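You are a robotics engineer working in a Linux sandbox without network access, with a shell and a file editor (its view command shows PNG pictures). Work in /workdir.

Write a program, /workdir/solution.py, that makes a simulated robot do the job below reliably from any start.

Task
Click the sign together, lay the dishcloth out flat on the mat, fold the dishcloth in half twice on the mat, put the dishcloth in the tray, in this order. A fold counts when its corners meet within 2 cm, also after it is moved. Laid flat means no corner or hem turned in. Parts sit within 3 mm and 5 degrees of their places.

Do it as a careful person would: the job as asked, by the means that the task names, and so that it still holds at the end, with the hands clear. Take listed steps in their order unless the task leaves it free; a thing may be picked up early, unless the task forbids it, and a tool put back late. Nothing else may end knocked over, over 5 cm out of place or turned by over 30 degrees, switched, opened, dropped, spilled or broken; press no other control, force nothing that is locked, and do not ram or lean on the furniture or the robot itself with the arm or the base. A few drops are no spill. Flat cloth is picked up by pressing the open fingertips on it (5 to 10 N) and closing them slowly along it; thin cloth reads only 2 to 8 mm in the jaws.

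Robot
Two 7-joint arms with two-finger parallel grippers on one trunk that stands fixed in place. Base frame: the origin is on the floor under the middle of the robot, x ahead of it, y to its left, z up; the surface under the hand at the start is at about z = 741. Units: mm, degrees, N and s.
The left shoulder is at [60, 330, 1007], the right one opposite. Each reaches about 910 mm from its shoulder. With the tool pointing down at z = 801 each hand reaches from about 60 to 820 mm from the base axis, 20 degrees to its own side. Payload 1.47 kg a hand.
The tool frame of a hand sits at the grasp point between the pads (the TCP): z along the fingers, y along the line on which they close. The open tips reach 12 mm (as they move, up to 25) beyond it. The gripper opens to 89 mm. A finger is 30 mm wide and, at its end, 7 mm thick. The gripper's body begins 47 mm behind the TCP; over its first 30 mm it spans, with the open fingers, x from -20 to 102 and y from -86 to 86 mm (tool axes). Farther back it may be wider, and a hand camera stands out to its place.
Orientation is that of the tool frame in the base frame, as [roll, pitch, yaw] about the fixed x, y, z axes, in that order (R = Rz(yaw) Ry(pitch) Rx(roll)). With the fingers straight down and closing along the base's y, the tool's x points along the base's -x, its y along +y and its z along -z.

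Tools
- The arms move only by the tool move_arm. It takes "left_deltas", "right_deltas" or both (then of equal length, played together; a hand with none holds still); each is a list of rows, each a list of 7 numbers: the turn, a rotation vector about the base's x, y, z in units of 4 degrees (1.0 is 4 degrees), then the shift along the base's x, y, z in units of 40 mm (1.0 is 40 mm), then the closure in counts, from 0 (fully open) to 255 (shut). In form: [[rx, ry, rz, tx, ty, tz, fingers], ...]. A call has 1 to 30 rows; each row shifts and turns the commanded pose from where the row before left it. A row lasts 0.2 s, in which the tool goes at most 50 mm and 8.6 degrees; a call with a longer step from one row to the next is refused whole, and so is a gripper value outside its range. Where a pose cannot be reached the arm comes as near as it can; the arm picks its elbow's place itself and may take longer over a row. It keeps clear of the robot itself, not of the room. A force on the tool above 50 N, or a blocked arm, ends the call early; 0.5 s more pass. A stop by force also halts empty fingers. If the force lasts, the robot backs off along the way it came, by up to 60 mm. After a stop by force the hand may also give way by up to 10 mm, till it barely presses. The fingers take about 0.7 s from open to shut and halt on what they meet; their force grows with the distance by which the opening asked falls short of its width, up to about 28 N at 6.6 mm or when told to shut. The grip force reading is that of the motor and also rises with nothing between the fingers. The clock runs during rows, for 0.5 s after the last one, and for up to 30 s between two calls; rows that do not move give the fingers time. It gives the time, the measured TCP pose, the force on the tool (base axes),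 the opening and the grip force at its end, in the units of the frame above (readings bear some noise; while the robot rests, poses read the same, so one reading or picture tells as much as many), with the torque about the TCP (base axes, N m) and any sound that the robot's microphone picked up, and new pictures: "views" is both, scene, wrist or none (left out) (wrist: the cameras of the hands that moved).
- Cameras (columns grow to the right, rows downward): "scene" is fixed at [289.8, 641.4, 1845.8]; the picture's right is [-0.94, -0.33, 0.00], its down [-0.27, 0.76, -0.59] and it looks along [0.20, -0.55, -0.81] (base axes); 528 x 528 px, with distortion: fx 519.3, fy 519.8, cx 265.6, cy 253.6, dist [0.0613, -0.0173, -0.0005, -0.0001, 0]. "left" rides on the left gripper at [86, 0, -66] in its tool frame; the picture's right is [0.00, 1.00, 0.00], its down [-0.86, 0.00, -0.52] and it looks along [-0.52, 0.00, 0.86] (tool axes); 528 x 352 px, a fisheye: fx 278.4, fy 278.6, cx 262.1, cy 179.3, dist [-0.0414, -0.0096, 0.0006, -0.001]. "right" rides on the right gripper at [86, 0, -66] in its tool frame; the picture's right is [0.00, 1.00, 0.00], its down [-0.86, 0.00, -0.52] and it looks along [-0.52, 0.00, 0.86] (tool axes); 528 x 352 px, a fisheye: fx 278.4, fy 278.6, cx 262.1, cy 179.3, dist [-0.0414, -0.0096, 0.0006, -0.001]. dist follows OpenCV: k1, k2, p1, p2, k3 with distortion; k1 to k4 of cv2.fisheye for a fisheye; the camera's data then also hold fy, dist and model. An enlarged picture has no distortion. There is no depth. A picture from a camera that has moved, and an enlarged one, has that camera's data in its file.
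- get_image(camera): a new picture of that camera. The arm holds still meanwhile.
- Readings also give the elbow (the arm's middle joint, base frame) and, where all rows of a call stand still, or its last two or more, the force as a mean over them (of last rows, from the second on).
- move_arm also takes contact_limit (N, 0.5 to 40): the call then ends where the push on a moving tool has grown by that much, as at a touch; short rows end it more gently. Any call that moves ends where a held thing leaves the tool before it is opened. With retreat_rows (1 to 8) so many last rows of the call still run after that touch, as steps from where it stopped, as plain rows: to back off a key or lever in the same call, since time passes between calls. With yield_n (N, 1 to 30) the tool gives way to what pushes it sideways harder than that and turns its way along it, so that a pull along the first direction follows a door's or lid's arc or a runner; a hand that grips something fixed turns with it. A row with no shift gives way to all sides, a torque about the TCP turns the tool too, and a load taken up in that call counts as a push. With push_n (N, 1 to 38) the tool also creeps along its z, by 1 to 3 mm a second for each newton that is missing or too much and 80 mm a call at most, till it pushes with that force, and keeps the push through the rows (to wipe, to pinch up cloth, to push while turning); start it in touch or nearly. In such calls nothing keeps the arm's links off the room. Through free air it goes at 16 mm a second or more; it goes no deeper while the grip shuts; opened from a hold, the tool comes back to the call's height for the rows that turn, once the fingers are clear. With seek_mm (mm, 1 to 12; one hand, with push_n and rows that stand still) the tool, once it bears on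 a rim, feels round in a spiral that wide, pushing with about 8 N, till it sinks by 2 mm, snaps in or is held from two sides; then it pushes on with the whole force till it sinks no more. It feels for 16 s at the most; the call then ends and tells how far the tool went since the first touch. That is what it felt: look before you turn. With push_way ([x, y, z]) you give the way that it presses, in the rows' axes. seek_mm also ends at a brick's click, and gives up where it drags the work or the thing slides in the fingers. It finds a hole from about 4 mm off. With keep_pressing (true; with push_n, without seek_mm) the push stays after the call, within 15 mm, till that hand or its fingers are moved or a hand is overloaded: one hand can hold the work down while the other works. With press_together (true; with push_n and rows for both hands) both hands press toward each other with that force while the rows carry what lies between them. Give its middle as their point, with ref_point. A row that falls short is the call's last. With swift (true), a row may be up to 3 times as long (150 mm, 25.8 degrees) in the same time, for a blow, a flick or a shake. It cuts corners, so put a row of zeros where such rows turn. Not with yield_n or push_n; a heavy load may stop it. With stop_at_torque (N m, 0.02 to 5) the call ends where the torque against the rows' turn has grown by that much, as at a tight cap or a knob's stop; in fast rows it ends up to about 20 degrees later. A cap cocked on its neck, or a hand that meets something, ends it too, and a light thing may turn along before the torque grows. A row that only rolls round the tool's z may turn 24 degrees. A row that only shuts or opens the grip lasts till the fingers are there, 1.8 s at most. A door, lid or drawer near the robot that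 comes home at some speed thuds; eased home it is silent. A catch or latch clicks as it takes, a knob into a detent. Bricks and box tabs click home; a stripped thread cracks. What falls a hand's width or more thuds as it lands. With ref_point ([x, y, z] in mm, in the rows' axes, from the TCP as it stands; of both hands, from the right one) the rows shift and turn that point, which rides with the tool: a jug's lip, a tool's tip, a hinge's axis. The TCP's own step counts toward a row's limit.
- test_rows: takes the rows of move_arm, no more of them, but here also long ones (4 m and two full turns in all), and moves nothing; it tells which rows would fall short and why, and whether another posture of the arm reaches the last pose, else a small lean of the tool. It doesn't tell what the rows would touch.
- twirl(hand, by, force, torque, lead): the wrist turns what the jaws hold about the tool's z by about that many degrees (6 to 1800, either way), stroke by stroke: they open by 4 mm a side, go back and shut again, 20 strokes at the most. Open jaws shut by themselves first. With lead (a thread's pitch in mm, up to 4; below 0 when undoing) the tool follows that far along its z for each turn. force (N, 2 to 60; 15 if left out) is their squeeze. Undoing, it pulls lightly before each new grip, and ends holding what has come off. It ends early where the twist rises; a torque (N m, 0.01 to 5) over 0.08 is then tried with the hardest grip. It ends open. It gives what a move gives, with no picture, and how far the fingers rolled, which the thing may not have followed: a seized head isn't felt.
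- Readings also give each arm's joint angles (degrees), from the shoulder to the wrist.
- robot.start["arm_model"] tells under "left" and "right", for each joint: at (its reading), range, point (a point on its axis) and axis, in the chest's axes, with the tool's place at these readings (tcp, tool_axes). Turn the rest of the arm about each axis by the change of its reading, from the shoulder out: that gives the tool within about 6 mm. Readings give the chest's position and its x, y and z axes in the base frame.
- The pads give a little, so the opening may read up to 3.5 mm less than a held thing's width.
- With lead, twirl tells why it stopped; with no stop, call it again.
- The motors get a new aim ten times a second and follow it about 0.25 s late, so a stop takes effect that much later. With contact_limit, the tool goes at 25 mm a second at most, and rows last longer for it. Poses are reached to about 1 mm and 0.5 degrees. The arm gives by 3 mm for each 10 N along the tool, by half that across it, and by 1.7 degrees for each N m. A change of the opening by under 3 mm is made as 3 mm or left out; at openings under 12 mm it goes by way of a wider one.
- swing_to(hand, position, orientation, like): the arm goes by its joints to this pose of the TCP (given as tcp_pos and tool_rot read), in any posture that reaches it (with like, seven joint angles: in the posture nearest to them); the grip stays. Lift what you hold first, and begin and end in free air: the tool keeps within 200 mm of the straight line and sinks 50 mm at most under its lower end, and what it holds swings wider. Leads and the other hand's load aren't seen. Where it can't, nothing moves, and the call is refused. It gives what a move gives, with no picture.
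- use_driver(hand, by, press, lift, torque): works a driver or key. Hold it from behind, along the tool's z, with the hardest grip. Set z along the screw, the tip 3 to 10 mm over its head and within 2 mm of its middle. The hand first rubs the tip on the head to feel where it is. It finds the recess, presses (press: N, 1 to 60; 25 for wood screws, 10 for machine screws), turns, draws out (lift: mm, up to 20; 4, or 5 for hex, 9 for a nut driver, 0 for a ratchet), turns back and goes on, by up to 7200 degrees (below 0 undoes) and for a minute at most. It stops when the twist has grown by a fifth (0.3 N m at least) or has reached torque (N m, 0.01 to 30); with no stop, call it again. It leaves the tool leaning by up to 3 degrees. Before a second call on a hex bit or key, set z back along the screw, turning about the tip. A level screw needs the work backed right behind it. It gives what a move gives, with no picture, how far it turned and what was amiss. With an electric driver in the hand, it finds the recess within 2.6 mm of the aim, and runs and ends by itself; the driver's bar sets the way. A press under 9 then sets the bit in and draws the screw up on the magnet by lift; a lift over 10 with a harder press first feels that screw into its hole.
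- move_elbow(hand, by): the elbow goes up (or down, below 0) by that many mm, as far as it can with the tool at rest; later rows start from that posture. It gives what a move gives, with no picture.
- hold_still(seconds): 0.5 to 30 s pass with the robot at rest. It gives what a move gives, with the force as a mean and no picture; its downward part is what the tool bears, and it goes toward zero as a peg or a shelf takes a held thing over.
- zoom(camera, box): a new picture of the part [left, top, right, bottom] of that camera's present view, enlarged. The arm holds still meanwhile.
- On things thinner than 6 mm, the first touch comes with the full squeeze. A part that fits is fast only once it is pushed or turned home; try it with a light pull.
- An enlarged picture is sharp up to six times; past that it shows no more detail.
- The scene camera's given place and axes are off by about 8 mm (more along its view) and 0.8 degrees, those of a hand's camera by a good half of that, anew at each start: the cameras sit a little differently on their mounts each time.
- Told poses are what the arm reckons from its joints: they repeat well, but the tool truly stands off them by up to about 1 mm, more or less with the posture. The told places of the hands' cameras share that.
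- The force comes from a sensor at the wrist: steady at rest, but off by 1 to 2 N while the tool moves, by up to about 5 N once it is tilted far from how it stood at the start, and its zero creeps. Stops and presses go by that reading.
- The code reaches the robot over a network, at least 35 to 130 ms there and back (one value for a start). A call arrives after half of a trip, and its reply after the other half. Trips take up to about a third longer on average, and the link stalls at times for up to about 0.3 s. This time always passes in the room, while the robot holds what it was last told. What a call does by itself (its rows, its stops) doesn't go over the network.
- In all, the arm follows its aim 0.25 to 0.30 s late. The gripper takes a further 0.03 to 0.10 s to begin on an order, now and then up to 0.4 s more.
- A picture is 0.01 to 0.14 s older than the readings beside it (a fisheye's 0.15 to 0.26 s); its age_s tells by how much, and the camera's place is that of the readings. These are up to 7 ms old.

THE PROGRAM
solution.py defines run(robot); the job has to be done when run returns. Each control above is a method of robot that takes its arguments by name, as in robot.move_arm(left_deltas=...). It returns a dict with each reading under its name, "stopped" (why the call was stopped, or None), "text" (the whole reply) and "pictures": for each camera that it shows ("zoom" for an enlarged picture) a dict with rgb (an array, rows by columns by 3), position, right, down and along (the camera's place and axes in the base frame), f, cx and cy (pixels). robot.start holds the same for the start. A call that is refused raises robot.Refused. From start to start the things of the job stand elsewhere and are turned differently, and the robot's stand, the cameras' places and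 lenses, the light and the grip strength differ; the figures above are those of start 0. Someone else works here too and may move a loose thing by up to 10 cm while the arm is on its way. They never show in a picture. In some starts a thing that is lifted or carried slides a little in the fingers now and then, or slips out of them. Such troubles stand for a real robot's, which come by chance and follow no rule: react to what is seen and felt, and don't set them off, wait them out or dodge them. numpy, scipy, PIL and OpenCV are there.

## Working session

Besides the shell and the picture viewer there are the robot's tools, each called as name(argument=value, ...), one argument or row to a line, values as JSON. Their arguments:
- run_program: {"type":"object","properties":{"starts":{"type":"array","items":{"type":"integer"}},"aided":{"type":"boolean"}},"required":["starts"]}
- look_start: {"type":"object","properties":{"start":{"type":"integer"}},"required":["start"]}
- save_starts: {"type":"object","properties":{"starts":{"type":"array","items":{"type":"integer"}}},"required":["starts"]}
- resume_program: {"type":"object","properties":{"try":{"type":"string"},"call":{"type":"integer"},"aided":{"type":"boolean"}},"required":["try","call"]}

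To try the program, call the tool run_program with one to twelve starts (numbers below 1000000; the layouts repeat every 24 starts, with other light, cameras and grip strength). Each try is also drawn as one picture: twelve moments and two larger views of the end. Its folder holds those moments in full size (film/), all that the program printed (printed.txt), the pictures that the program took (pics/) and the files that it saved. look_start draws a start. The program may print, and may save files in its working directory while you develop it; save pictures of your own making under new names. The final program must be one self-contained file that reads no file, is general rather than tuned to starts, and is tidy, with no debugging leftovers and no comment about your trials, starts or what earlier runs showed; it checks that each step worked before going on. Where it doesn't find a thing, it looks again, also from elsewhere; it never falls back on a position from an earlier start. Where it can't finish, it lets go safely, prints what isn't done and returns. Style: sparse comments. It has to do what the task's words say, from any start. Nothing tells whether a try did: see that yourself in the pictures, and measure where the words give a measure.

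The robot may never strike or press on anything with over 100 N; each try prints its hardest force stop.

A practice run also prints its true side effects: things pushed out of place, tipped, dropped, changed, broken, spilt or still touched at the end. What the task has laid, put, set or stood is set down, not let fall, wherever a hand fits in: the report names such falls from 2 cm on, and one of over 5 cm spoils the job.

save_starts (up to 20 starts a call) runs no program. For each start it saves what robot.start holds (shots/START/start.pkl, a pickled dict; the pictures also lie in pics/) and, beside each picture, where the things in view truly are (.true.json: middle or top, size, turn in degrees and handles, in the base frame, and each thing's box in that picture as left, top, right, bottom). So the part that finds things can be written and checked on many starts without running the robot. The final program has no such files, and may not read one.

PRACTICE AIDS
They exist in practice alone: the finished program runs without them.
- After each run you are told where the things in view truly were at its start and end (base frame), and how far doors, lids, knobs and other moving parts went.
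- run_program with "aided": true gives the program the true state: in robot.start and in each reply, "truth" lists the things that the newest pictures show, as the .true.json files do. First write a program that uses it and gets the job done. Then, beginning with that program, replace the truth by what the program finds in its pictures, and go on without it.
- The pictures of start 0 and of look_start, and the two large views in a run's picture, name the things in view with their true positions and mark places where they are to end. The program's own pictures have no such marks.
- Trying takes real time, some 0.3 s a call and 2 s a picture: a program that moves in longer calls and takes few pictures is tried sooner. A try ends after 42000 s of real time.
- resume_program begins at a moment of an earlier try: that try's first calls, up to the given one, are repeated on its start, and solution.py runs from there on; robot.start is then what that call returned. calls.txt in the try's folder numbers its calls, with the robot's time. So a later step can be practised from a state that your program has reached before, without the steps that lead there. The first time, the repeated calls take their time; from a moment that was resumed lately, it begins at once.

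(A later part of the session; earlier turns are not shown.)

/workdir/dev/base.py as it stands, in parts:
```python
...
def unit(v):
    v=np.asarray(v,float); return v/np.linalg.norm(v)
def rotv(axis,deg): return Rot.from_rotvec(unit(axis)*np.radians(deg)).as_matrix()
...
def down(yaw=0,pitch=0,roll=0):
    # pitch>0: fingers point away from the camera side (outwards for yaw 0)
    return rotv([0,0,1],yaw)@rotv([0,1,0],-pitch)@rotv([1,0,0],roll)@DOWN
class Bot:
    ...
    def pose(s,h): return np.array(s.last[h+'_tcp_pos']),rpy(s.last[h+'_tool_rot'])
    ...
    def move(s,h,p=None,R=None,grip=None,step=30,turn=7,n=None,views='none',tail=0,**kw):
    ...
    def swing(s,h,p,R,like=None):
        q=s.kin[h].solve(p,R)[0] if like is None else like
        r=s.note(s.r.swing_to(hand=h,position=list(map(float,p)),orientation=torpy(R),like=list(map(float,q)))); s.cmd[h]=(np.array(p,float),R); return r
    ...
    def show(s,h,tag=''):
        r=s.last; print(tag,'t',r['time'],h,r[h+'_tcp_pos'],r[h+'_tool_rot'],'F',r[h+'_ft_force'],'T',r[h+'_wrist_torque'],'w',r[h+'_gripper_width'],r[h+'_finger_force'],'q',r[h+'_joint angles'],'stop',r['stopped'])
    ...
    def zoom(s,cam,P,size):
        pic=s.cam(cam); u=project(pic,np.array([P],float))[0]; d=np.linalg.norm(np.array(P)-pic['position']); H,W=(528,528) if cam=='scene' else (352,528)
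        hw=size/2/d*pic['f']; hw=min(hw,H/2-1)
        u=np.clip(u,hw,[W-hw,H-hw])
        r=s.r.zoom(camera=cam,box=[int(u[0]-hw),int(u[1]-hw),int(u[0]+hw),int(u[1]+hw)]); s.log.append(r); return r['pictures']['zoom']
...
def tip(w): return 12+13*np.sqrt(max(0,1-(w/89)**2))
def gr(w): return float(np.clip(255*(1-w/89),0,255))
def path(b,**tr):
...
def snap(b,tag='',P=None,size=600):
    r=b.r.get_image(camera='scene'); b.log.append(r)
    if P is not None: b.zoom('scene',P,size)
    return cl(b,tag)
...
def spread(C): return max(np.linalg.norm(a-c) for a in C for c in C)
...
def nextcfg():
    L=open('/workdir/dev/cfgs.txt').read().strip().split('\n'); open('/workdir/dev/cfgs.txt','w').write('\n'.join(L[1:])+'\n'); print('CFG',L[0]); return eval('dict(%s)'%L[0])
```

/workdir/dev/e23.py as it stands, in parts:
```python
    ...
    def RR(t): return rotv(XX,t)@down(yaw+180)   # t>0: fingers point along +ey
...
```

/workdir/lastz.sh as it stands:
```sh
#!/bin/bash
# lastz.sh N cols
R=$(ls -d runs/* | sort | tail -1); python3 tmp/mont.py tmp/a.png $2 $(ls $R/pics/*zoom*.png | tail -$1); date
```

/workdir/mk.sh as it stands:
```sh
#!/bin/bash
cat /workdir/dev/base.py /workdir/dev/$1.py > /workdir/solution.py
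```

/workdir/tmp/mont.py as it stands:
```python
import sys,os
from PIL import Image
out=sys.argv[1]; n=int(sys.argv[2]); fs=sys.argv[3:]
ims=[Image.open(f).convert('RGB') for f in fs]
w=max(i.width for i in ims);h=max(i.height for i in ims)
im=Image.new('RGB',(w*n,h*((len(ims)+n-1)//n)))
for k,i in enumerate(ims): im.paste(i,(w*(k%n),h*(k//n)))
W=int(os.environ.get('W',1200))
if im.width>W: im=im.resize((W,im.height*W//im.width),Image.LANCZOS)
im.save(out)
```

resume_program(
  try="029_start12",
  call=31,
  aided=true,
)

```text
start 12: the program ran to its end; ended at 88 s after 18 calls; force stops 0; side effects: show towel is still touched; picture: runs/032_start12/film.png
truly, at the start (base frame, mm): card frame middle [670.0, -179.0, 768.0], turned 164.0 degrees; offer card middle [667.0, 197.0, 778.0], turned -78.0 degrees; header clip middle [578.0, 326.0, 755.0], turned 92.0 degrees; sign post middle [657.0, -271.0, 749.0], turned -3.0 degrees; sign post middle [686.0, -101.0, 749.0], turned -130.0 degrees; dishcloth middle [389.0, 295.0, 738.0], its own corners [[229.0, 465.0, 707.0], [228.0, 188.0, 672.0], [565.0, 133.0, 742.0], [595.0, 389.0, 745.0]], 91% lying open; mat top [440.0, -50.0, 741.0], turned -90.0 degrees; show tray top [509.0, -455.0, 744.0], turned -94.0 degrees; card block middle [665.0, 196.0, 750.0], turned -78.0 degrees; sign foot middle [665.0, 50.0, 752.0], turned -90.0 degrees; tray middle [509.0, -455.0, 771.0], turned -94.0 degrees
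truly, at the end (base frame, mm): card frame middle [670.0, -179.0, 768.0], turned 164.0 degrees; offer card middle [667.0, 197.0, 778.0], turned -78.0 degrees; header clip middle [578.0, 326.0, 755.0], turned 92.0 degrees; sign post middle [657.0, -271.0, 749.0], turned -3.0 degrees; sign post middle [686.0, -101.0, 749.0], turned -130.0 degrees; dishcloth middle [405.0, -51.0, 788.0], its own corners [[463.0, -240.0, 743.0], [467.0, -234.0, 744.0], [469.0, 77.0, 896.0], [467.0, 81.0, 893.0]], 42% lying open; mat top [440.0, -50.0, 741.0], turned -90.0 degrees; show tray top [509.0, -455.0, 744.0], turned -94.0 degrees; tray middle [509.0, -455.0, 771.0], turned -94.0 degrees; sign foot middle [665.0, 50.0, 752.0], turned -90.0 degrees; card block middle [665.0, 196.0, 750.0], turned -78.0 degrees; leaflet middle [857.0, 59.0, 873.0], turned -91.0 degrees
CFG d=44,a=55,t0=2.7,F=11,lev=5,k=1,dt=2.5
start t 69.9 cloth [[462, -256, 743], [465, -249, 744], [477, 151, 743], [477, 147, 742]] 0.54 760.0 w 88.7 88.7 {}
 t 74.1 left [421.0, 134.4, 770.8] [177.4, -0.1, -1.8] F [-0.1, 0.0, 0.3] T [0.01, -0.01, 0.01] w 52.0 0.0 q [31.4, 10.5, -3.3, 142.5, 6.6, 26.0, 20.5] stop None
 t 75.9 left [421.3, 134.0, 764.5] [177.8, 0.0, -1.7] F [-4.4, 1.4, 10.8] T [0.31, 0.1, 0.11] w 52.7 2.8 q [31.6, 11.7, -3.4, 142.2, 6.2, 25.2, 21.0] stop None
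lever 24.807017109144567 t0 2.7
 t 77.5 left [421.5, 133.7, 764.5] [178.0, 0.0, -2.0] F [-4.1, 1.4, 10.4] T [0.2, 0.1, 0.13] w 52.7 2.3 q [31.8, 11.8, -3.5, 142.0, 5.8, 25.4, 21.2] stop None
lever 15.168324351848733 t0 2.204824572271386
 t 79.2 left [421.6, 133.6, 764.4] [178.2, 0.0, -2.0] F [-4.1, 2.0, 10.4] T [0.14, 0.07, 0.07] w 52.7 1.7 q [31.9, 11.9, -3.6, 141.9, 5.4, 25.6, 21.6] stop None
lever 8.199046756118658 t0 1.9506164634751677
 t 80.9 left [423.7, 122.3, 766.8] [177.3, -0.1, -1.7] F [-0.5, 5.2, 10.8] T [0.18, 0.04, -0.02] w 25.2 2.1 q [32.1, 12.3, -2.7, 140.8, 6.7, 25.8, 21.7] stop None
 t 83.8 left [421.2, 106.7, 767.1] [175.4, -0.4, -1.8] F [-0.1, 2.5, 9.9] T [0.01, 0.02, 0.01] w 7.5 9.1 q [31.9, 12.6, -0.8, 140.7, 9.7, 24.5, 20.5] stop None
 t 85.5 left [418.0, 106.7, 801.6] [-179.8, 0.0, -2.1] F [0.1, 0.3, 0.0] T [-0.06, 0.02, 0.01] w 6.5 6.6 q [35.2, 7.8, -3.1, 138.5, 0.5, 33.9, 29.6] stop None
up t 85.5 cloth [[462, -251, 743], [465, -245, 744], [470, 118, 786], [468, 122, 783]] 0.49 795.0 w 6.5 88.7 {}
 t 87.8 left [416.4, 66.5, 912.1] [-179.8, 0.0, -2.1] F [0.0, 0.3, -0.1] T [-0.05, 0.02, 0.0] w 6.5 6.5 q [37.0, -1.1, -0.5, 127.7, -0.2, 53.5, 34.5] stop None
up t 87.8 cloth [[463, -240, 743], [467, -234, 744], [469, 77, 896], [467, 81, 893]] 0.42 905.0 w 6.5 88.7 {}
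```

```bash
cd /workdir && W=1900 ./lastz.sh 5 5
```

```text
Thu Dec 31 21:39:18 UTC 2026
```

View /workdir/tmp/a.png

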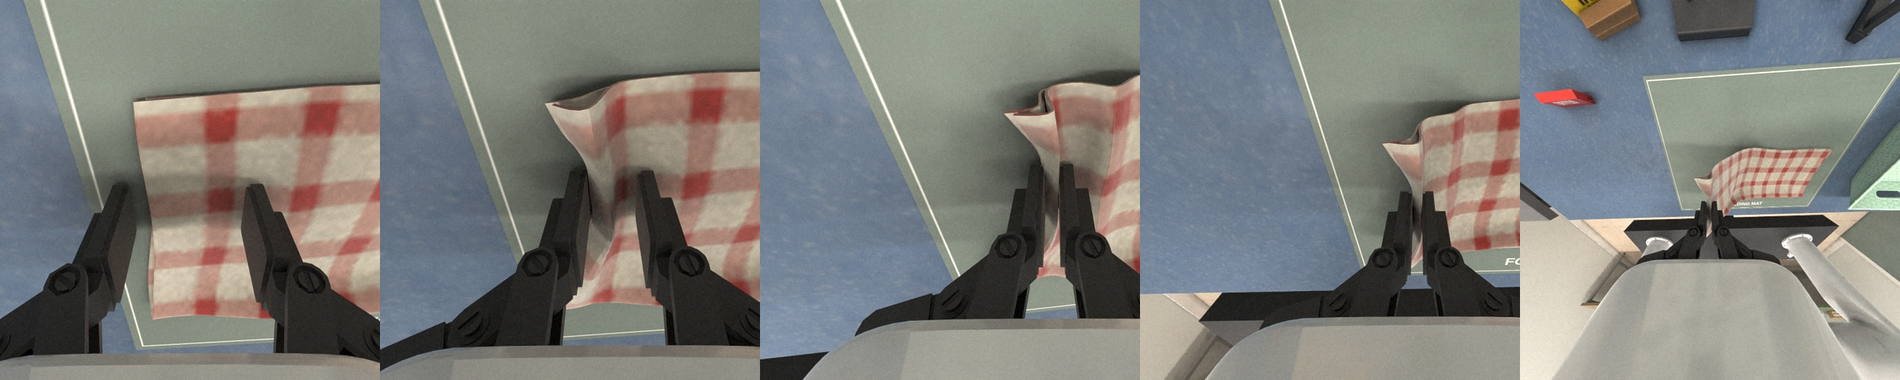

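```bash
cd /workdir && tail -9 runs/032_start12/calls.txt && cat > dev/e24.py <<'EOF'
def line(K,speed):
    K=np.array(K,float); s=np.r_[0,np.cumsum(np.linalg.norm(np.diff(K,axis=0),axis=1))]
    ss=np.linspace(0,s[-1],int(np.ceil(s[-1]/speed))+1)[1:]
    return np.stack([np.interp(ss,s,K[:,i]) for i in range(K.shape[1])],1)
def run(robot):
    b=Bot(robot); c=nextcfg(); h='left'; b.grip[h]=255
    M=np.array([440,-50,741.]); p,R=b.pose(h); R=down(178); XX=R[:,0]; U=np.cross([0,0,1],XX); Z=np.array([0,0,1.])
    O=np.r_[p[:2],741+25]; Lh=c['Lh']
    def go(K,speed=16,**kw): return path(b,**{h:[(O+U*y+Z*z,R,255) for y,z in line(K,speed)]},**kw)
    z0=p[2]-O[2]; y0=c['y0']
    b.swing('right',[420,-330,900],down(90,30))
    go([(0,z0),(-30,200),(y0-40,Lh-20),(y0,Lh+15)],20); go([(y0,Lh+15),(y0,Lh+16)],.2)
    snap(b,'hang'); b.zoom('right',O+U*y0+Z*170,480)
    y1=y0-20-120; y2=y1-(Lh-40-150)*c['k']
    go([(y0,Lh+15),(y0-20,Lh),(y1,Lh-40),(y2,150)])
    C=snap(b,'laid'); b.zoom(h,b.pose(h)[0]-[0,0,100],400)
    A=np.r_[(C[0]+C[1])[:2]/2,O[2]]; ye=(A-O)@U; dx=(A-O)@XX-c['a']; print('ye',ye,'y2',y2,'dx',dx)
    yf=ye-200; y3=ye-c['d']
    K=[(y2,150,0)]+[(yf+(y3-yf)*np.sin(a),c['rel']+(135-c['rel'])*np.cos(a),dx*np.sin(a)) for a in np.linspace(0,np.pi/2,8)]
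    path(b,**{h:[(O+U*y+Z*z+XX*x,R,255) for y,z,x in line(K,12)]})
    snap(b,'end'); b.zoom(h,b.pose(h)[0]-[0,0,20],200)
    path(b,**{h:[(b.cmd[h][0]+U*x/2,None,gr(x)) for x in (12,20,30,40,50,56,56)]}); b.zoom(h,b.pose(h)[0]-[0,0,20],200)
    path(b,**{h:[(b.cmd[h][0]+Z*z,None,None) for z in (8,16,30,50,80,110)]})
    b.move(h,b.cmd[h][0]+[0,-60,20],down(180,-15),grip=0); b.zoom(h,A-U*90-XX*70-Z*25,300)
    C=snap(b,'done'); print(C-C.mean(0),spread(C))
EOF
./mk.sh e24; cat > dev/cfgs.txt <<'EOF'
Lh=356,y0=130,k=1.1,a=55,d=44,rel=9
EOF
```

```text
41 81.0 s zoom
42 83.8 s move_arm
43 83.9 s zoom
44 85.5 s move_arm
45 85.6 s zoom
46 85.6 s get_image
47 87.8 s move_arm
48 87.9 s zoom
49 88.0 s get_image
```

resume_program(
  try="032_start12",
  call=44,
  aided=true,
)

```text
start 12: the program ran to its end; ended at 111 s after 19 calls; force stops 0; side effects: none; picture: runs/033_start12/film.png
truly, at the start (base frame, mm): card frame middle [670.0, -179.0, 768.0], turned 164.0 degrees; offer card middle [667.0, 197.0, 778.0], turned -78.0 degrees; header clip middle [578.0, 326.0, 755.0], turned 92.0 degrees; sign post middle [657.0, -271.0, 749.0], turned -3.0 degrees; sign post middle [686.0, -101.0, 749.0], turned -130.0 degrees; dishcloth middle [389.0, 295.0, 738.0], its own corners [[229.0, 465.0, 707.0], [228.0, 188.0, 672.0], [565.0, 133.0, 742.0], [595.0, 389.0, 745.0]], 91% lying open; mat top [440.0, -50.0, 741.0], turned -90.0 degrees; show tray top [509.0, -455.0, 744.0], turned -94.0 degrees; card block middle [665.0, 196.0, 750.0], turned -78.0 degrees; sign foot middle [665.0, 50.0, 752.0], turned -90.0 degrees; tray middle [509.0, -455.0, 771.0], turned -94.0 degrees
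truly, at the end (base frame, mm): card frame middle [670.0, -179.0, 768.0], turned 164.0 degrees; offer card middle [667.0, 197.0, 778.0], turned -78.0 degrees; header clip middle [578.0, 326.0, 755.0], turned 92.0 degrees; sign post middle [657.0, -271.0, 749.0], turned -3.0 degrees; sign post middle [686.0, -101.0, 749.0], turned -130.0 degrees; dishcloth middle [406.0, 100.0, 746.0], its own corners [[469.0, 209.0, 741.0], [476.0, 191.0, 741.0], [467.0, 187.0, 748.0], [464.0, 192.0, 745.0]], 27% lying open; mat top [440.0, -50.0, 741.0], turned -90.0 degrees; show tray top [509.0, -455.0, 744.0], turned -94.0 degrees; tray middle [509.0, -455.0, 771.0], turned -94.0 degrees; card block middle [665.0, 196.0, 750.0], turned -78.0 degrees; sign foot middle [665.0, 50.0, 752.0], turned -90.0 degrees; leaflet middle [857.0, 59.0, 873.0], turned -91.0 degrees
CFG Lh=356,y0=130,k=1.1,a=55,d=44,rel=9
hang t 93.6 cloth [[477, 239, 741], [471, 240, 744], [475, 246, 1120], [474, 250, 1117]] 0.07 1129.0 w 6.5 88.7 {}
laid t 99.5 cloth [[469, 209, 741], [476, 191, 741], [463, -76, 900], [462, -72, 897]] 0.38 909.0 w 6.5 88.7 {}
ye 95.15216663050842 y2 -192.60000000000002 dx -3.5894448043988376
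end t 105.5 cloth [[469, 209, 741], [476, 191, 741], [466, 172, 761], [464, 176, 757]] 0.26 768.0 w 6.5 88.7 {}
done t 110.8 cloth [[469, 209, 741], [476, 191, 741], [467, 187, 748], [464, 192, 745]] 0.27 764.0 w 88.7 88.7 {}
[[ 0.   14.25 -2.75]
 [ 7.   -3.75 -2.75]
 [-2.   -7.75  4.25]
 [-5.   -2.75  1.25]] 23.173260452512935
```

```bash
cd /workdir && W=1900 ./lastz.sh 5 5
```

```text
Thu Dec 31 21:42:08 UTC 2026
```

View /workdir/tmp/a.png

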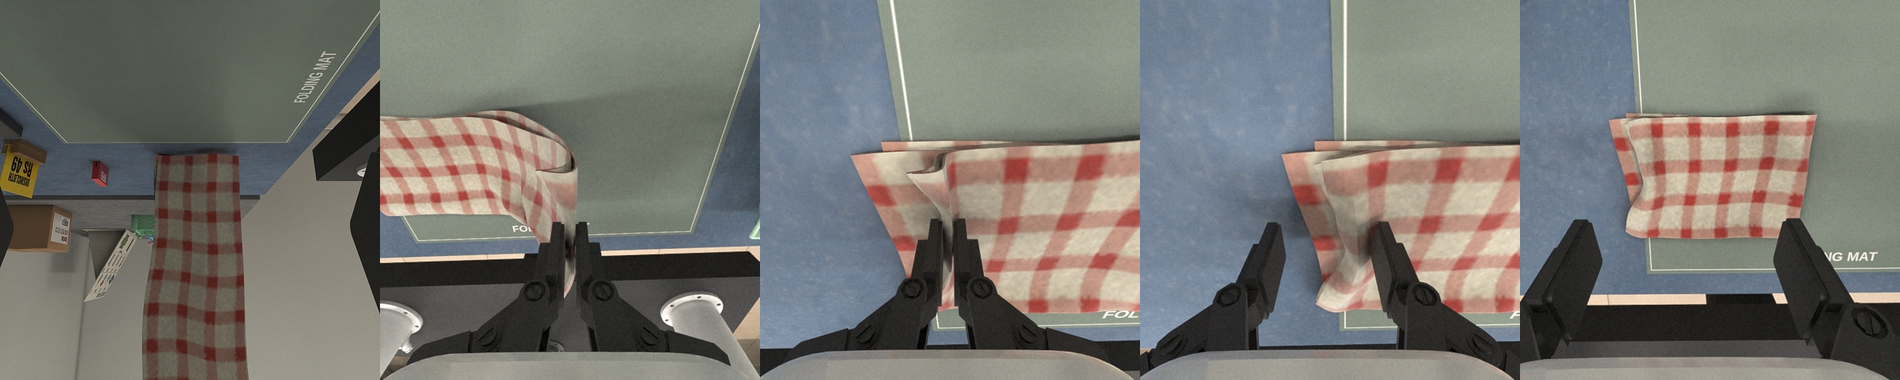

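```bash
cd /workdir && cat > dev/e25.py <<'EOF'
def line(K,speed):
    K=np.array(K,float); s=np.r_[0,np.cumsum(np.linalg.norm(np.diff(K,axis=0),axis=1))]
    ss=np.linspace(0,s[-1],int(np.ceil(s[-1]/speed))+1)[1:]
    return np.stack([np.interp(ss,s,K[:,i]) for i in range(K.shape[1])],1)
def run(robot):
    b=Bot(robot); c=nextcfg(); h='left'; b.grip[h]=255
    M=np.array([440,-50,741.]); p,R0=b.pose(h); R0=down(178); XX=R0[:,0]; U=np.cross([0,0,1],XX); Z=np.array([0,0,1.])
    C=snap(b,'s'); T0=p+R0[:,2]*25; A=np.r_[(C[0]+C[1])[:2]/2,741]; T1=A-XX*55+U*c['d']+Z*c['rel']; tr=[]
    for t in np.arange(1,29)/28:
        a=np.pi*t; R=rotv(XX,c['t1']*t)@R0; p=T0+(T1-T0)*(1-np.cos(a))/2+Z*c['H']*np.sin(a); tr.append((p-R[:,2]*25,R,255))
    path(b,**{h:tr[:14]}); b.show(h); snap(b,'mid'); b.zoom(h,b.pose(h)[0]-[0,0,40],200)
    path(b,**{h:tr[14:]}); b.show(h); snap(b,'end'); b.zoom(h,b.pose(h)[0],200)
    path(b,**{h:[(b.cmd[h][0]-U*x/2+Z*x/2*np.sin(np.radians(c['t1'])),None,gr(x)) for x in (12,20,30,40,50,56,56)]}); b.zoom(h,b.pose(h)[0]-[0,0,20],200)
    path(b,**{h:[(b.cmd[h][0]-U*y+Z*z,None,None) for y,z in ((8,1),(16,2),(24,4),(32,8),(40,16),(45,30))]}); b.zoom(h,b.pose(h)[0]-[0,0,20],200)
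    b.move(h,A-XX*55+U*80+Z*170,down(180,-15),grip=0); b.zoom(h,A+U*90-XX*70,300)
    C=snap(b,'done'); print(C-C.mean(0),spread(C))
EOF
./mk.sh e25; cat > dev/cfgs.txt <<'EOF'
d=28,rel=12,t1=15,H=125
EOF
```

```text
(no output)
```

resume_program(
  try="032_start12",
  call=44,
  aided=true,
)

```text
start 12: the program ran to its end; ended at 97 s after 15 calls; force stops 0; side effects: none; picture: runs/034_start12/film.png
truly, at the start (base frame, mm): card frame middle [670.0, -179.0, 768.0], turned 164.0 degrees; offer card middle [667.0, 197.0, 778.0], turned -78.0 degrees; header clip middle [578.0, 326.0, 755.0], turned 92.0 degrees; sign post middle [657.0, -271.0, 749.0], turned -3.0 degrees; sign post middle [686.0, -101.0, 749.0], turned -130.0 degrees; dishcloth middle [389.0, 295.0, 738.0], its own corners [[229.0, 465.0, 707.0], [228.0, 188.0, 672.0], [565.0, 133.0, 742.0], [595.0, 389.0, 745.0]], 91% lying open; mat top [440.0, -50.0, 741.0], turned -90.0 degrees; show tray top [509.0, -455.0, 744.0], turned -94.0 degrees; card block middle [665.0, 196.0, 750.0], turned -78.0 degrees; sign foot middle [665.0, 50.0, 752.0], turned -90.0 degrees; tray middle [509.0, -455.0, 771.0], turned -94.0 degrees
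truly, at the end (base frame, mm): card frame middle [670.0, -179.0, 768.0], turned 164.0 degrees; offer card middle [667.0, 197.0, 778.0], turned -78.0 degrees; header clip middle [578.0, 326.0, 755.0], turned 92.0 degrees; sign post middle [657.0, -271.0, 749.0], turned -3.0 degrees; sign post middle [686.0, -101.0, 749.0], turned -130.0 degrees; dishcloth middle [401.0, -160.0, 747.0], its own corners [[462.0, -251.0, 742.0], [466.0, -244.0, 743.0], [458.0, -275.0, 743.0], [461.0, -259.0, 757.0]], 29% lying open; mat top [440.0, -50.0, 741.0], turned -90.0 degrees; show tray top [509.0, -455.0, 744.0], turned -94.0 degrees; tray middle [509.0, -455.0, 771.0], turned -94.0 degrees; sign foot middle [665.0, 50.0, 752.0], turned -90.0 degrees; card block middle [665.0, 196.0, 750.0], turned -78.0 degrees
CFG d=28,rel=12,t1=15,H=125
s t 85.5 cloth [[462, -251, 743], [465, -245, 744], [470, 118, 786], [468, 121, 783]] 0.49 795.0 w 6.5 88.7 {}
 t 89.0 left [413.7, -59.3, 914.6] [-172.8, 0.2, -1.8] F [0.1, -0.4, -0.2] T [0.06, 0.02, 0.0] w 6.5 6.7 q [45.2, 17.5, 5.0, 102.4, -6.8, 65.8, 51.3] stop None
mid t 89.0 cloth [[462, -251, 743], [466, -245, 744], [466, -48, 898], [465, -44, 895]] 0.31 907.0 w 6.5 88.7 {}
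 t 92.6 left [409.8, -225.8, 779.0] [-165.3, 0.0, -1.8] F [0.2, -0.5, 5.4] T [0.01, 0.03, 0.02] w 6.5 6.6 q [58.6, 65.0, 4.5, 45.7, -11.6, 82.3, 62.1] stop None
end t 92.6 cloth [[462, -251, 743], [465, -245, 744], [464, -215, 764], [463, -212, 761]] 0.25 776.0 w 6.5 88.7 {}
done t 96.9 cloth [[462, -251, 742], [466, -244, 743], [458, -275, 743], [461, -259, 757]] 0.29 772.0 w 88.4 88.7 {}
[[  0.25   6.25  -4.25]
 [  4.25  13.25  -3.25]
 [ -3.75 -17.75  -3.25]
 [ -0.75  -1.75  10.75]] 32.01562118716424
```

```bash
cd /workdir && W=1900 ./lastz.sh 5 5
```

```text
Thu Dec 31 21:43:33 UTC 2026
```

View /workdir/tmp/a.png

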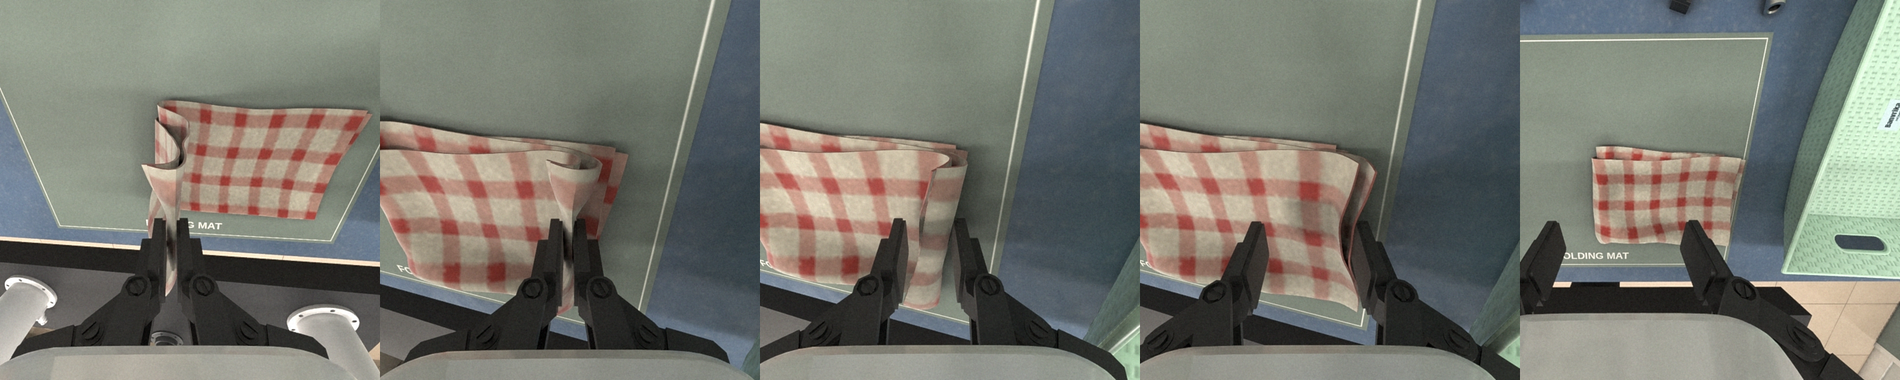

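```bash
cd /workdir && cat >> dev/base.py <<'EOF'
Z=np.array([0,0,1.])
def line(K,speed):
    K=np.array(K,float); s=np.r_[0,np.cumsum(np.linalg.norm(np.diff(K,axis=0),axis=1))]
    ss=np.linspace(0,s[-1],int(np.ceil(s[-1]/speed))+1)[1:]
    return np.stack([np.interp(ss,s,K[:,i]) for i in range(K.shape[1])],1)
def scoop(b,h,E,U,R0,d,thick,F=11,lev=5,k=1,dt=2.5,n=10,pics=False):
    # E: point on the edge, U: outward direction
    w=d+8; g=gr(w); XX=np.cross(U,Z); t0=np.degrees(thick/(w+7)); RR=lambda t: rotv(XX,-t)@R0
    R=RR(t0); P=E-U*(d-w/2)
    b.swing(h,P+Z*110,R)
    path(b,**{h:[(P-R[:,2]*(tip(w)+k),R,g) for k in (50,30,15,6)]+[(None,None,g)]*3}); T0=np.array(b.last[h+'_wrist_torque'])
    path(b,**{h:[(None,None,g)]*6},push_n=F)
    for i in range(4):
        T=np.array(b.last[h+'_wrist_torque'])-T0; Fo=np.array(b.last[h+'_ft_force'])
        l=((T@XX)*1000-tip(w)*(Fo@U))/Fo[2]; print('lever %.1f t0 %.2f z %.1f'%(l,t0,b.pose(h)[0][2]))
        e=lev-l
        if abs(e)<4 or i==3: break
        t0+=e/20*0.7; R=RR(t0)
        path(b,**{h:[(None,R,g)]+[(None,None,g)]*4},push_n=F)
    S=b.cmd[h][0]
    tr=[(S-U*w/2*t*k,RR(t0+dt*t),gr(w*(1-t))) for t in np.arange(1,n+1)/n]
    path(b,**{h:tr+[(None,None,255)]*6},push_n=F); b.show(h)
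    if pics: b.zoom(h,P,130)
    b.move(h,b.cmd[h][0]+Z*30-U*3,R0,step=8)
EOF
cat > dev/e26.py <<'EOF'
def run(robot):
    b=Bot(robot); c=nextcfg(); h='left'
    C=snap(b,'start')
    A=(C[0]+C[1])[:2]/2; B=(C[2]+C[3])[:2]/2; ey=unit(B-A); ex=np.array([ey[1],-ey[0]])
    yaw=np.degrees(np.arctan2(ex[1],ex[0])); U=np.r_[ey,0]; XX=np.r_[ex,0]; R0=down(yaw+180)
    scoop(b,h,np.r_[B,742]-XX*c['a'],U,R0,c['d'],2.0,pics=True)
    C=snap(b,'s'); T0=b.cmd[h][0]+R0[:,2]*25; A=np.r_[(C[0]+C[1])[:2]/2,741]; T1=A-XX*c['a']+U*c['d1']+Z*c['rel']; tr=[]
    for t in np.arange(1,29)/28:
        a=np.pi*t; R=rotv(XX,c['t1']*t)@R0; p=T0+(T1-T0)*(1-np.cos(a))/2+Z*c['H']*np.sin(a); tr.append((p-R[:,2]*25,R,255))
    path(b,**{h:tr}); b.show(h); snap(b,'end'); b.zoom(h,b.pose(h)[0],200)
    path(b,**{h:[(b.cmd[h][0]-U*x/2+Z*x/2*np.sin(np.radians(c['t1'])),None,gr(x)) for x in (12,20,30,40,50,60,70,70)]}); b.zoom(h,b.pose(h)[0]-[0,0,20],200)
    path(b,**{h:[(b.cmd[h][0]-U*y+Z*z,None,None) for y,z in ((8,1),(16,3),(24,8),(30,16),(35,30))]})
    b.move(h,A-XX*55+U*80+Z*170,down(180,-15),grip=0); b.zoom(h,A+U*90-XX*70,300)
    C=snap(b,'done'); print(C-C.mean(0),spread(C))
    b.move(h,[400,300,950],down(180))
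EOF
./mk.sh e26; cat > dev/cfgs.txt <<'EOF'
a=55,d=32,d1=36,rel=14,t1=15,H=125
EOF
```

```text
(no output)
```

resume_program(
  try="029_start12",
  call=31,
  aided=true,
)

```text
start 12: the program ran to its end; ended at 97 s after 19 calls; force stops 0; side effects: none; picture: runs/035_start12/film.png
truly, at the start (base frame, mm): card frame middle [670.0, -179.0, 768.0], turned 164.0 degrees; offer card middle [667.0, 197.0, 778.0], turned -78.0 degrees; header clip middle [578.0, 326.0, 755.0], turned 92.0 degrees; sign post middle [657.0, -271.0, 749.0], turned -3.0 degrees; sign post middle [686.0, -101.0, 749.0], turned -130.0 degrees; dishcloth middle [389.0, 295.0, 738.0], its own corners [[229.0, 465.0, 707.0], [228.0, 188.0, 672.0], [565.0, 133.0, 742.0], [595.0, 389.0, 745.0]], 91% lying open; mat top [440.0, -50.0, 741.0], turned -90.0 degrees; show tray top [509.0, -455.0, 744.0], turned -94.0 degrees; card block middle [665.0, 196.0, 750.0], turned -78.0 degrees; sign foot middle [665.0, 50.0, 752.0], turned -90.0 degrees; tray middle [509.0, -455.0, 771.0], turned -94.0 degrees
truly, at the end (base frame, mm): card frame middle [670.0, -179.0, 768.0], turned 164.0 degrees; offer card middle [667.0, 197.0, 778.0], turned -78.0 degrees; header clip middle [578.0, 326.0, 755.0], turned 92.0 degrees; sign post middle [657.0, -271.0, 749.0], turned -3.0 degrees; sign post middle [686.0, -101.0, 749.0], turned -130.0 degrees; dishcloth middle [398.0, -152.0, 745.0], its own corners [[457.0, -247.0, 742.0], [461.0, -240.0, 744.0], [446.0, -263.0, 742.0], [455.0, -251.0, 757.0]], 28% lying open; mat top [440.0, -50.0, 741.0], turned -90.0 degrees; show tray top [510.0, -458.0, 744.0], turned -93.0 degrees; tray middle [510.0, -458.0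, 772.0], turned -93.0 degrees; card block middle [665.0, 196.0, 750.0], turned -78.0 degrees; sign foot middle [665.0, 50.0, 752.0], turned -90.0 degrees
CFG a=55,d=32,d1=36,rel=14,t1=15,H=125
start t 69.9 cloth [[462, -256, 743], [465, -249, 744], [477, 151, 743], [477, 147, 742]] 0.54 760.0 w 88.7 88.7 {}
lever 6.5 t0 2.44 z 766.1
 t 79.8 left [423.4, 120.0, 767.3] [175.1, -0.2, -1.7] F [-0.6, 2.8, 11.7] T [0.01, 0.02, 0.01] w 7.5 18.3 q [29.9, 12.0, -0.7, 141.5, 10.6, 24.5, 18.0] stop None
s t 81.3 cloth [[462, -253, 743], [466, -246, 744], [474, 127, 777], [471, 132, 773]] 0.5 786.0 w 7.5 88.7 {}
 t 87.7 left [408.0, -219.1, 773.9] [-165.0, -0.1, -1.9] F [-0.5, -0.2, -0.2] T [0.01, -0.06, -0.01] w 7.1 17.7 q [58.2, 62.7, 4.7, 50.8, -12.1, 79.7, 62.5] stop None
end t 87.7 cloth [[457, -247, 744], [461, -240, 745], [459, -211, 755], [461, -210, 751]] 0.25 771.0 w 7.1 88.7 {}
done t 92.9 cloth [[457, -247, 742], [461, -240, 744], [446, -263, 742], [455, -251, 757]] 0.28 761.0 w 88.7 88.7 {}
[[  2.25   3.25  -4.25]
 [  6.25  10.25  -2.25]
 [ -8.75 -12.75  -4.25]
 [  0.25  -0.75  10.75]] 27.53179979587241
```

```bash
cd /workdir && W=1600 ./lastz.sh 4 4; tail -1 $(ls -d runs/* | tail -1)/calls.txt
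```

```text
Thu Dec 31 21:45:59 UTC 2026
50 97.0 s move_arm
```

View /workdir/tmp/a.png

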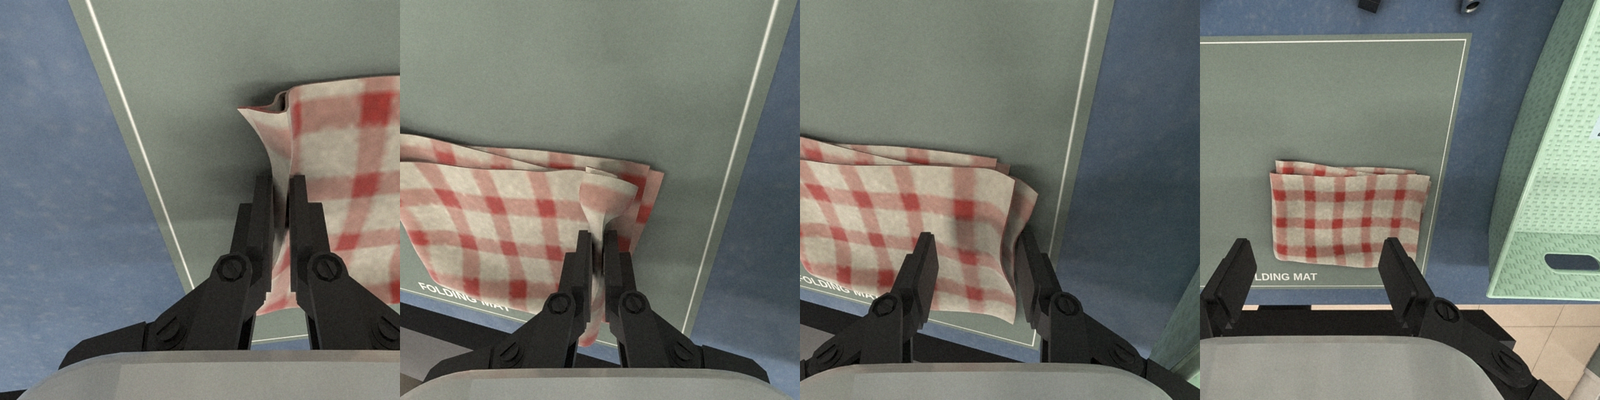

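```bash
cd /workdir && cat > dev/e27.py <<'EOF'
def run(robot):
    b=Bot(robot); c=nextcfg(); h='right'
    C=snap(b,'start'); T=np.array([510,-458,744.]); ta=-3
    U=np.array([0,1.,0]); R0=down(180)
    E=np.array([C[:,0].mean()-68,c['y'],743])
    scoop(b,h,E,U,R0,c['d'],c['th'],pics=True,F=c['F'],dt=c['dt'])
    S=b.cmd[h][0]; D=np.array([np.cos(np.radians(ta)),np.sin(np.radians(ta)),0])
    path(b,**{h:[(S+Z*z-U*y,None,255) for y,z in line([(0,0),(40,190)],16)]}); b.show(h); snap(b,'hang'); b.zoom(h,b.pose(h)[0]-[0,0,100],250)
    R=down(90+ta); Lh=c['Lh']
    P=T-D*235+Z*(25+Lh+75)
    b.move(h,P,R,step=22,turn=4,tail=4); b.show(h); C=snap(b,'hang')
    b.swing('left',[400,-120,900],down(-90,40)); b.zoom('left',P-Z*120,350)
    K=[(-235,Lh+75),(-235,Lh+35),(-150,Lh+30),(-90,Lh-25),(c['end'],c['rel'])]
    tr=[(T+D*x+Z*(25+z),R,255) for x,z in line(K,14)]
    path(b,**{h:tr[:18]}); b.zoom('left',T-D*120+Z*100,350)
    path(b,**{h:tr[18:]}); b.show(h); snap(b,'end'); b.zoom(h,b.pose(h)[0]-[0,0,20],250)
    path(b,**{h:[(b.cmd[h][0]+D*x/2*.5,None,gr(x)) for x in (14,22,30,40,50,50)]})
    path(b,**{h:[(b.cmd[h][0]+Z*z,None,None) for z in (8,16,30,50,80,110,140)]})
    b.move(h,T+[0,40,220],down(90,-15),grip=0); b.zoom(h,T,350)
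    C=snap(b,'done'); print(C-C.mean(0),spread(C))
EOF
./mk.sh e27; cat > dev/cfgs.txt <<'EOF'
y=-54,d=36,th=4,F=10,dt=0,Lh=180,end=70,rel=12
EOF
```

```text
(no output)
```

resume_program(
  try="035_start12",
  call=50,
  aided=true,
)

```text
start 12: the program ran to its end; ended at 135 s after 27 calls; force stops 0; side effects: none; picture: runs/036_start12/film.png
truly, at the start (base frame, mm): card frame middle [670.0, -179.0, 768.0], turned 164.0 degrees; offer card middle [667.0, 197.0, 778.0], turned -78.0 degrees; header clip middle [578.0, 326.0, 755.0], turned 92.0 degrees; sign post middle [657.0, -271.0, 749.0], turned -3.0 degrees; sign post middle [686.0, -101.0, 749.0], turned -130.0 degrees; dishcloth middle [389.0, 295.0, 738.0], its own corners [[229.0, 465.0, 707.0], [228.0, 188.0, 672.0], [565.0, 133.0, 742.0], [595.0, 389.0, 745.0]], 91% lying open; mat top [440.0, -50.0, 741.0], turned -90.0 degrees; show tray top [509.0, -455.0, 744.0], turned -94.0 degrees; card block middle [665.0, 196.0, 750.0], turned -78.0 degrees; sign foot middle [665.0, 50.0, 752.0], turned -90.0 degrees; tray middle [509.0, -455.0, 771.0], turned -94.0 degrees
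truly, at the end (base frame, mm): card frame middle [670.0, -179.0, 768.0], turned 164.0 degrees; offer card middle [667.0, 197.0, 778.0], turned -78.0 degrees; header clip middle [578.0, 326.0, 755.0], turned 92.0 degrees; sign post middle [657.0, -271.0, 749.0], turned -3.0 degrees; sign post middle [686.0, -101.0, 749.0], turned -130.0 degrees; dishcloth middle [506.0, -464.0, 750.0], its own corners [[403.0, -524.0, 747.0], [410.0, -524.0, 748.0], [397.0, -500.0, 748.0], [411.0, -519.0, 756.0]], 27% lying open; mat top [440.0, -50.0, 741.0], turned -90.0 degrees; show tray top [510.0, -458.0, 744.0], turned -93.0 degrees; tray middle [510.0, -458.0, 772.0], turned -93.0 degrees; sign foot middle [665.0, 50.0, 752.0], turned -90.0 degrees; stock carton middle [870.0, -570.0, 795.0], turned -90.0 degrees; card block middle [665.0, 196.0, 750.0], turned -78.0 degrees
CFG y=-54,d=36,th=4,F=10,dt=0,Lh=180,end=70,rel=12
start t 97.0 cloth [[457, -247, 742], [461, -240, 744], [446, -263, 742], [455, -251, 757]] 0.28 761.0 w 88.7 88.7 {}
lever 11.2 t0 4.49 z 765.7
lever 5.5 t0 4.28 z 765.9
 t 107.9 right [389.1, -85.5, 768.2] [176.1, -0.6, 0.3] F [-0.3, 2.9, 8.7] T [-0.04, 0.0, -0.01] w 11.9 27.8 q [29.5, 12.1, 7.8, 139.7, -10.1, 30.5, 45.7] stop None
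 t 112.7 right [386.3, -132.7, 982.4] [-179.9, -0.3, 0.0] F [0.5, 0.1, 0.0] T [-0.01, 0.08, 0.0] w 3.7 5.0 q [23.9, -17.9, 6.7, 132.5, 2.2, 65.0, 29.3] stop None
hang t 112.7 cloth [[452, -124, 770], [453, -126, 781], [415, -142, 777], [436, -142, 801]] 0.07 984.0 w 88.7 3.7 {}
 t 119.0 right [273.4, -449.3, 1018.6] [179.9, 0.1, -93.2] F [0.2, 0.1, -0.5] T [-0.01, 0.04, 0.01] w 3.7 4.8 q [-15.3, -48.5, -9.8, 146.6, -7.3, 81.7, 72.4] stop None
hang t 119.0 cloth [[278, -514, 804], [275, -512, 815], [263, -486, 807], [261, -508, 834]] 0.07 1017.0 w 88.7 3.7 {}
 t 129.1 right [579.1, -464.5, 776.2] [-179.9, -0.2, -93.2] F [-0.9, -0.2, 3.8] T [-0.03, 0.05, 0.0] w 3.7 4.8 q [-8.1, 28.3, -6.8, 113.0, 4.9, 38.8, 75.4] stop None
end t 129.1 cloth [[403, -524, 747], [410, -524, 748], [397, -500, 748], [412, -518, 756]] 0.25 779.0 w 88.7 3.7 {}
done t 134.8 cloth [[403, -524, 747], [410, -524, 748], [397, -500, 748], [411, -519, 756]] 0.27 774.0 w 88.7 88.7 {}
[[-2.25 -7.25 -2.75]
 [ 4.75 -7.25 -1.75]
 [-8.25 16.75 -1.75]
 [ 5.75 -2.25  6.25]] 27.294688127912362
```

```bash
cd /workdir && W=1500 ./lastz.sh 6 3
```

```text
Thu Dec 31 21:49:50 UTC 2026
```

View /workdir/tmp/a.png

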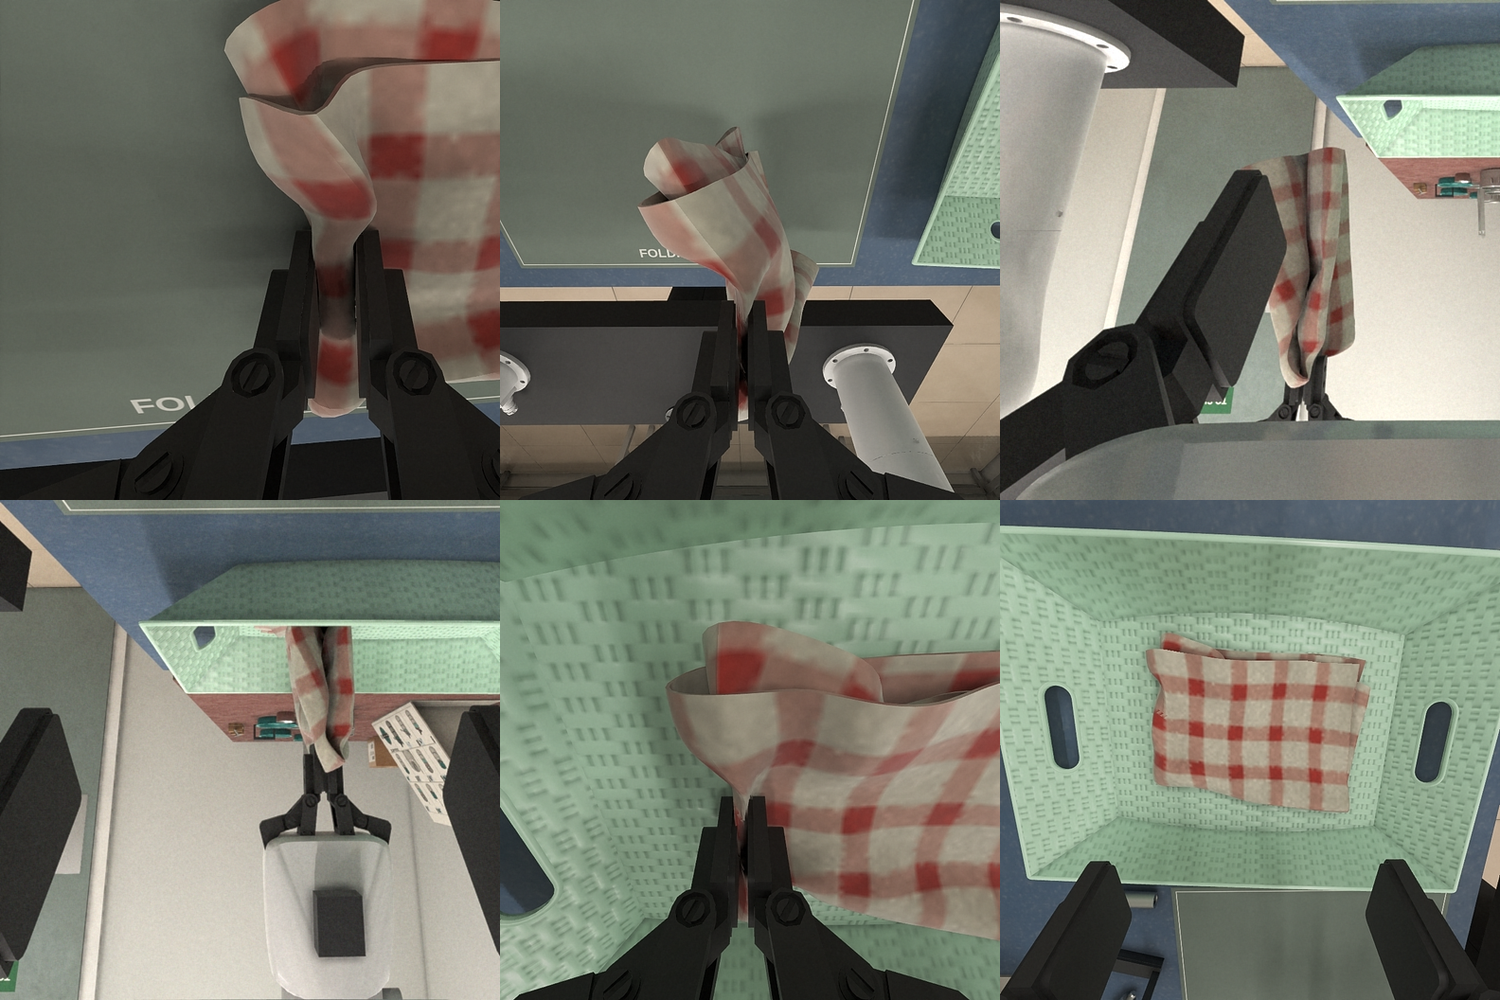

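```bash
cd /workdir && cat > dev/e28.py <<'EOF'
def run(robot):
    b=Bot(robot); c=nextcfg(); h='left'
    C=snap(b,'start')
    A=(C[0]+C[1])[:2]/2; B=(C[2]+C[3])[:2]/2; ey=unit(B-A); ex=np.array([ey[1],-ey[0]])
    yaw=np.degrees(np.arctan2(ex[1],ex[0])); U=np.r_[ey,0]; XX=np.r_[ex,0]; R0=down(yaw+180)
    scoop(b,h,np.r_[B,742]-XX*c['a'],U,R0,c['d'],2.0)
    b.move(h,b.cmd[h][0]+U*130+Z*10,step=14)
    C=snap(b,'s'); T0=b.cmd[h][0]+R0[:,2]*25; A=np.r_[(C[0]+C[1])[:2]/2,741]; T1=A-XX*c['a1']+U*c['d1']+Z*c['rel']; tr=[]
    for t in np.arange(1,29)/28:
        a=np.pi*t; R=rotv(XX,c['t1']*t)@R0; p=T0+(T1-T0)*(1-np.cos(a))/2+Z*c['H']*np.sin(a); tr.append((p-R[:,2]*25,R,255))
    path(b,**{h:tr}); b.show(h); snap(b,'end'); b.zoom(h,b.pose(h)[0],200)
    path(b,**{h:[(b.cmd[h][0]-U*x/2+Z*x/2*np.sin(np.radians(c['t1'])),None,gr(x)) for x in (12,20,30,40,50,60,70,70)]})
    path(b,**{h:[(b.cmd[h][0]-U*y+Z*z,None,None) for y,z in ((8,1),(16,3),(24,8),(30,16),(35,30))]})
    b.move(h,A-XX*75+U*10+Z*70,down(180,10),grip=0); b.zoom(h,A-XX*10,100)
    C=snap(b,'done'); print(C-C.mean(0),spread(C))
    b.move(h,[400,300,950],down(180))
EOF
cat > dev/e29.py <<'EOF'
def run(robot):
    b=Bot(robot); c=nextcfg(); h='right'
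    C=snap(b,'start'); T=np.array([509,-455,744.]); ta=-4
    U=np.array([0,-1.,0]); R0=down(180)
    E=np.array([C[:,0].mean()-c['a'],C[:,1].min(),743])
    scoop(b,h,E,U,R0,c['d'],c['th'],pics=True,F=c['F'],dt=c['dt'])
    S=b.cmd[h][0]; D=np.array([np.cos(np.radians(ta)),np.sin(np.radians(ta)),0])
    path(b,**{h:[(S+Z*z-U*y,None,255) for y,z in line([(0,0),(40,190)],16)]}); b.show(h); snap(b,'hang'); b.zoom(h,b.pose(h)[0]-[0,0,100],250)
    R=down(-90+ta); Lh=c['Lh']
    P=T-D*235+Z*(25+Lh+75)
    b.move(h,P,R,step=22,turn=4,tail=4); b.show(h); C=snap(b,'hang')
    K=[(-235,Lh+75),(-235,Lh+35),(-150,Lh+30),(-90,Lh-25),(c['end'],c['rel'])]
    tr=[(T+D*x+Z*(25+z),R,255) for x,z in line(K,14)]
    path(b,**{h:tr}); b.show(h); snap(b,'end'); b.zoom(h,b.pose(h)[0]-[0,0,20],250)
    path(b,**{h:[(b.cmd[h][0]+D*x/2*.8,None,gr(x)) for x in (18,24,30,40,50,56,56)]})
    path(b,**{h:[(b.cmd[h][0]+Z*z,None,None) for z in (8,16,30,50,80,110,140)]})
    b.move(h,T+[0,-40,220],down(-90,-15),grip=0); b.zoom(h,T,350)
    C=snap(b,'done'); print(C-C.mean(0),spread(C))
EOF
./mk.sh e28; cat > dev/cfgs.txt <<'EOF'
a=55,a1=48,d=32,d1=45,rel=14,t1=15,H=125
a=50,d=38,th=4.5,F=11,dt=2,Lh=180,end=70,rel=12
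EOF
```

```text
(no output)
```

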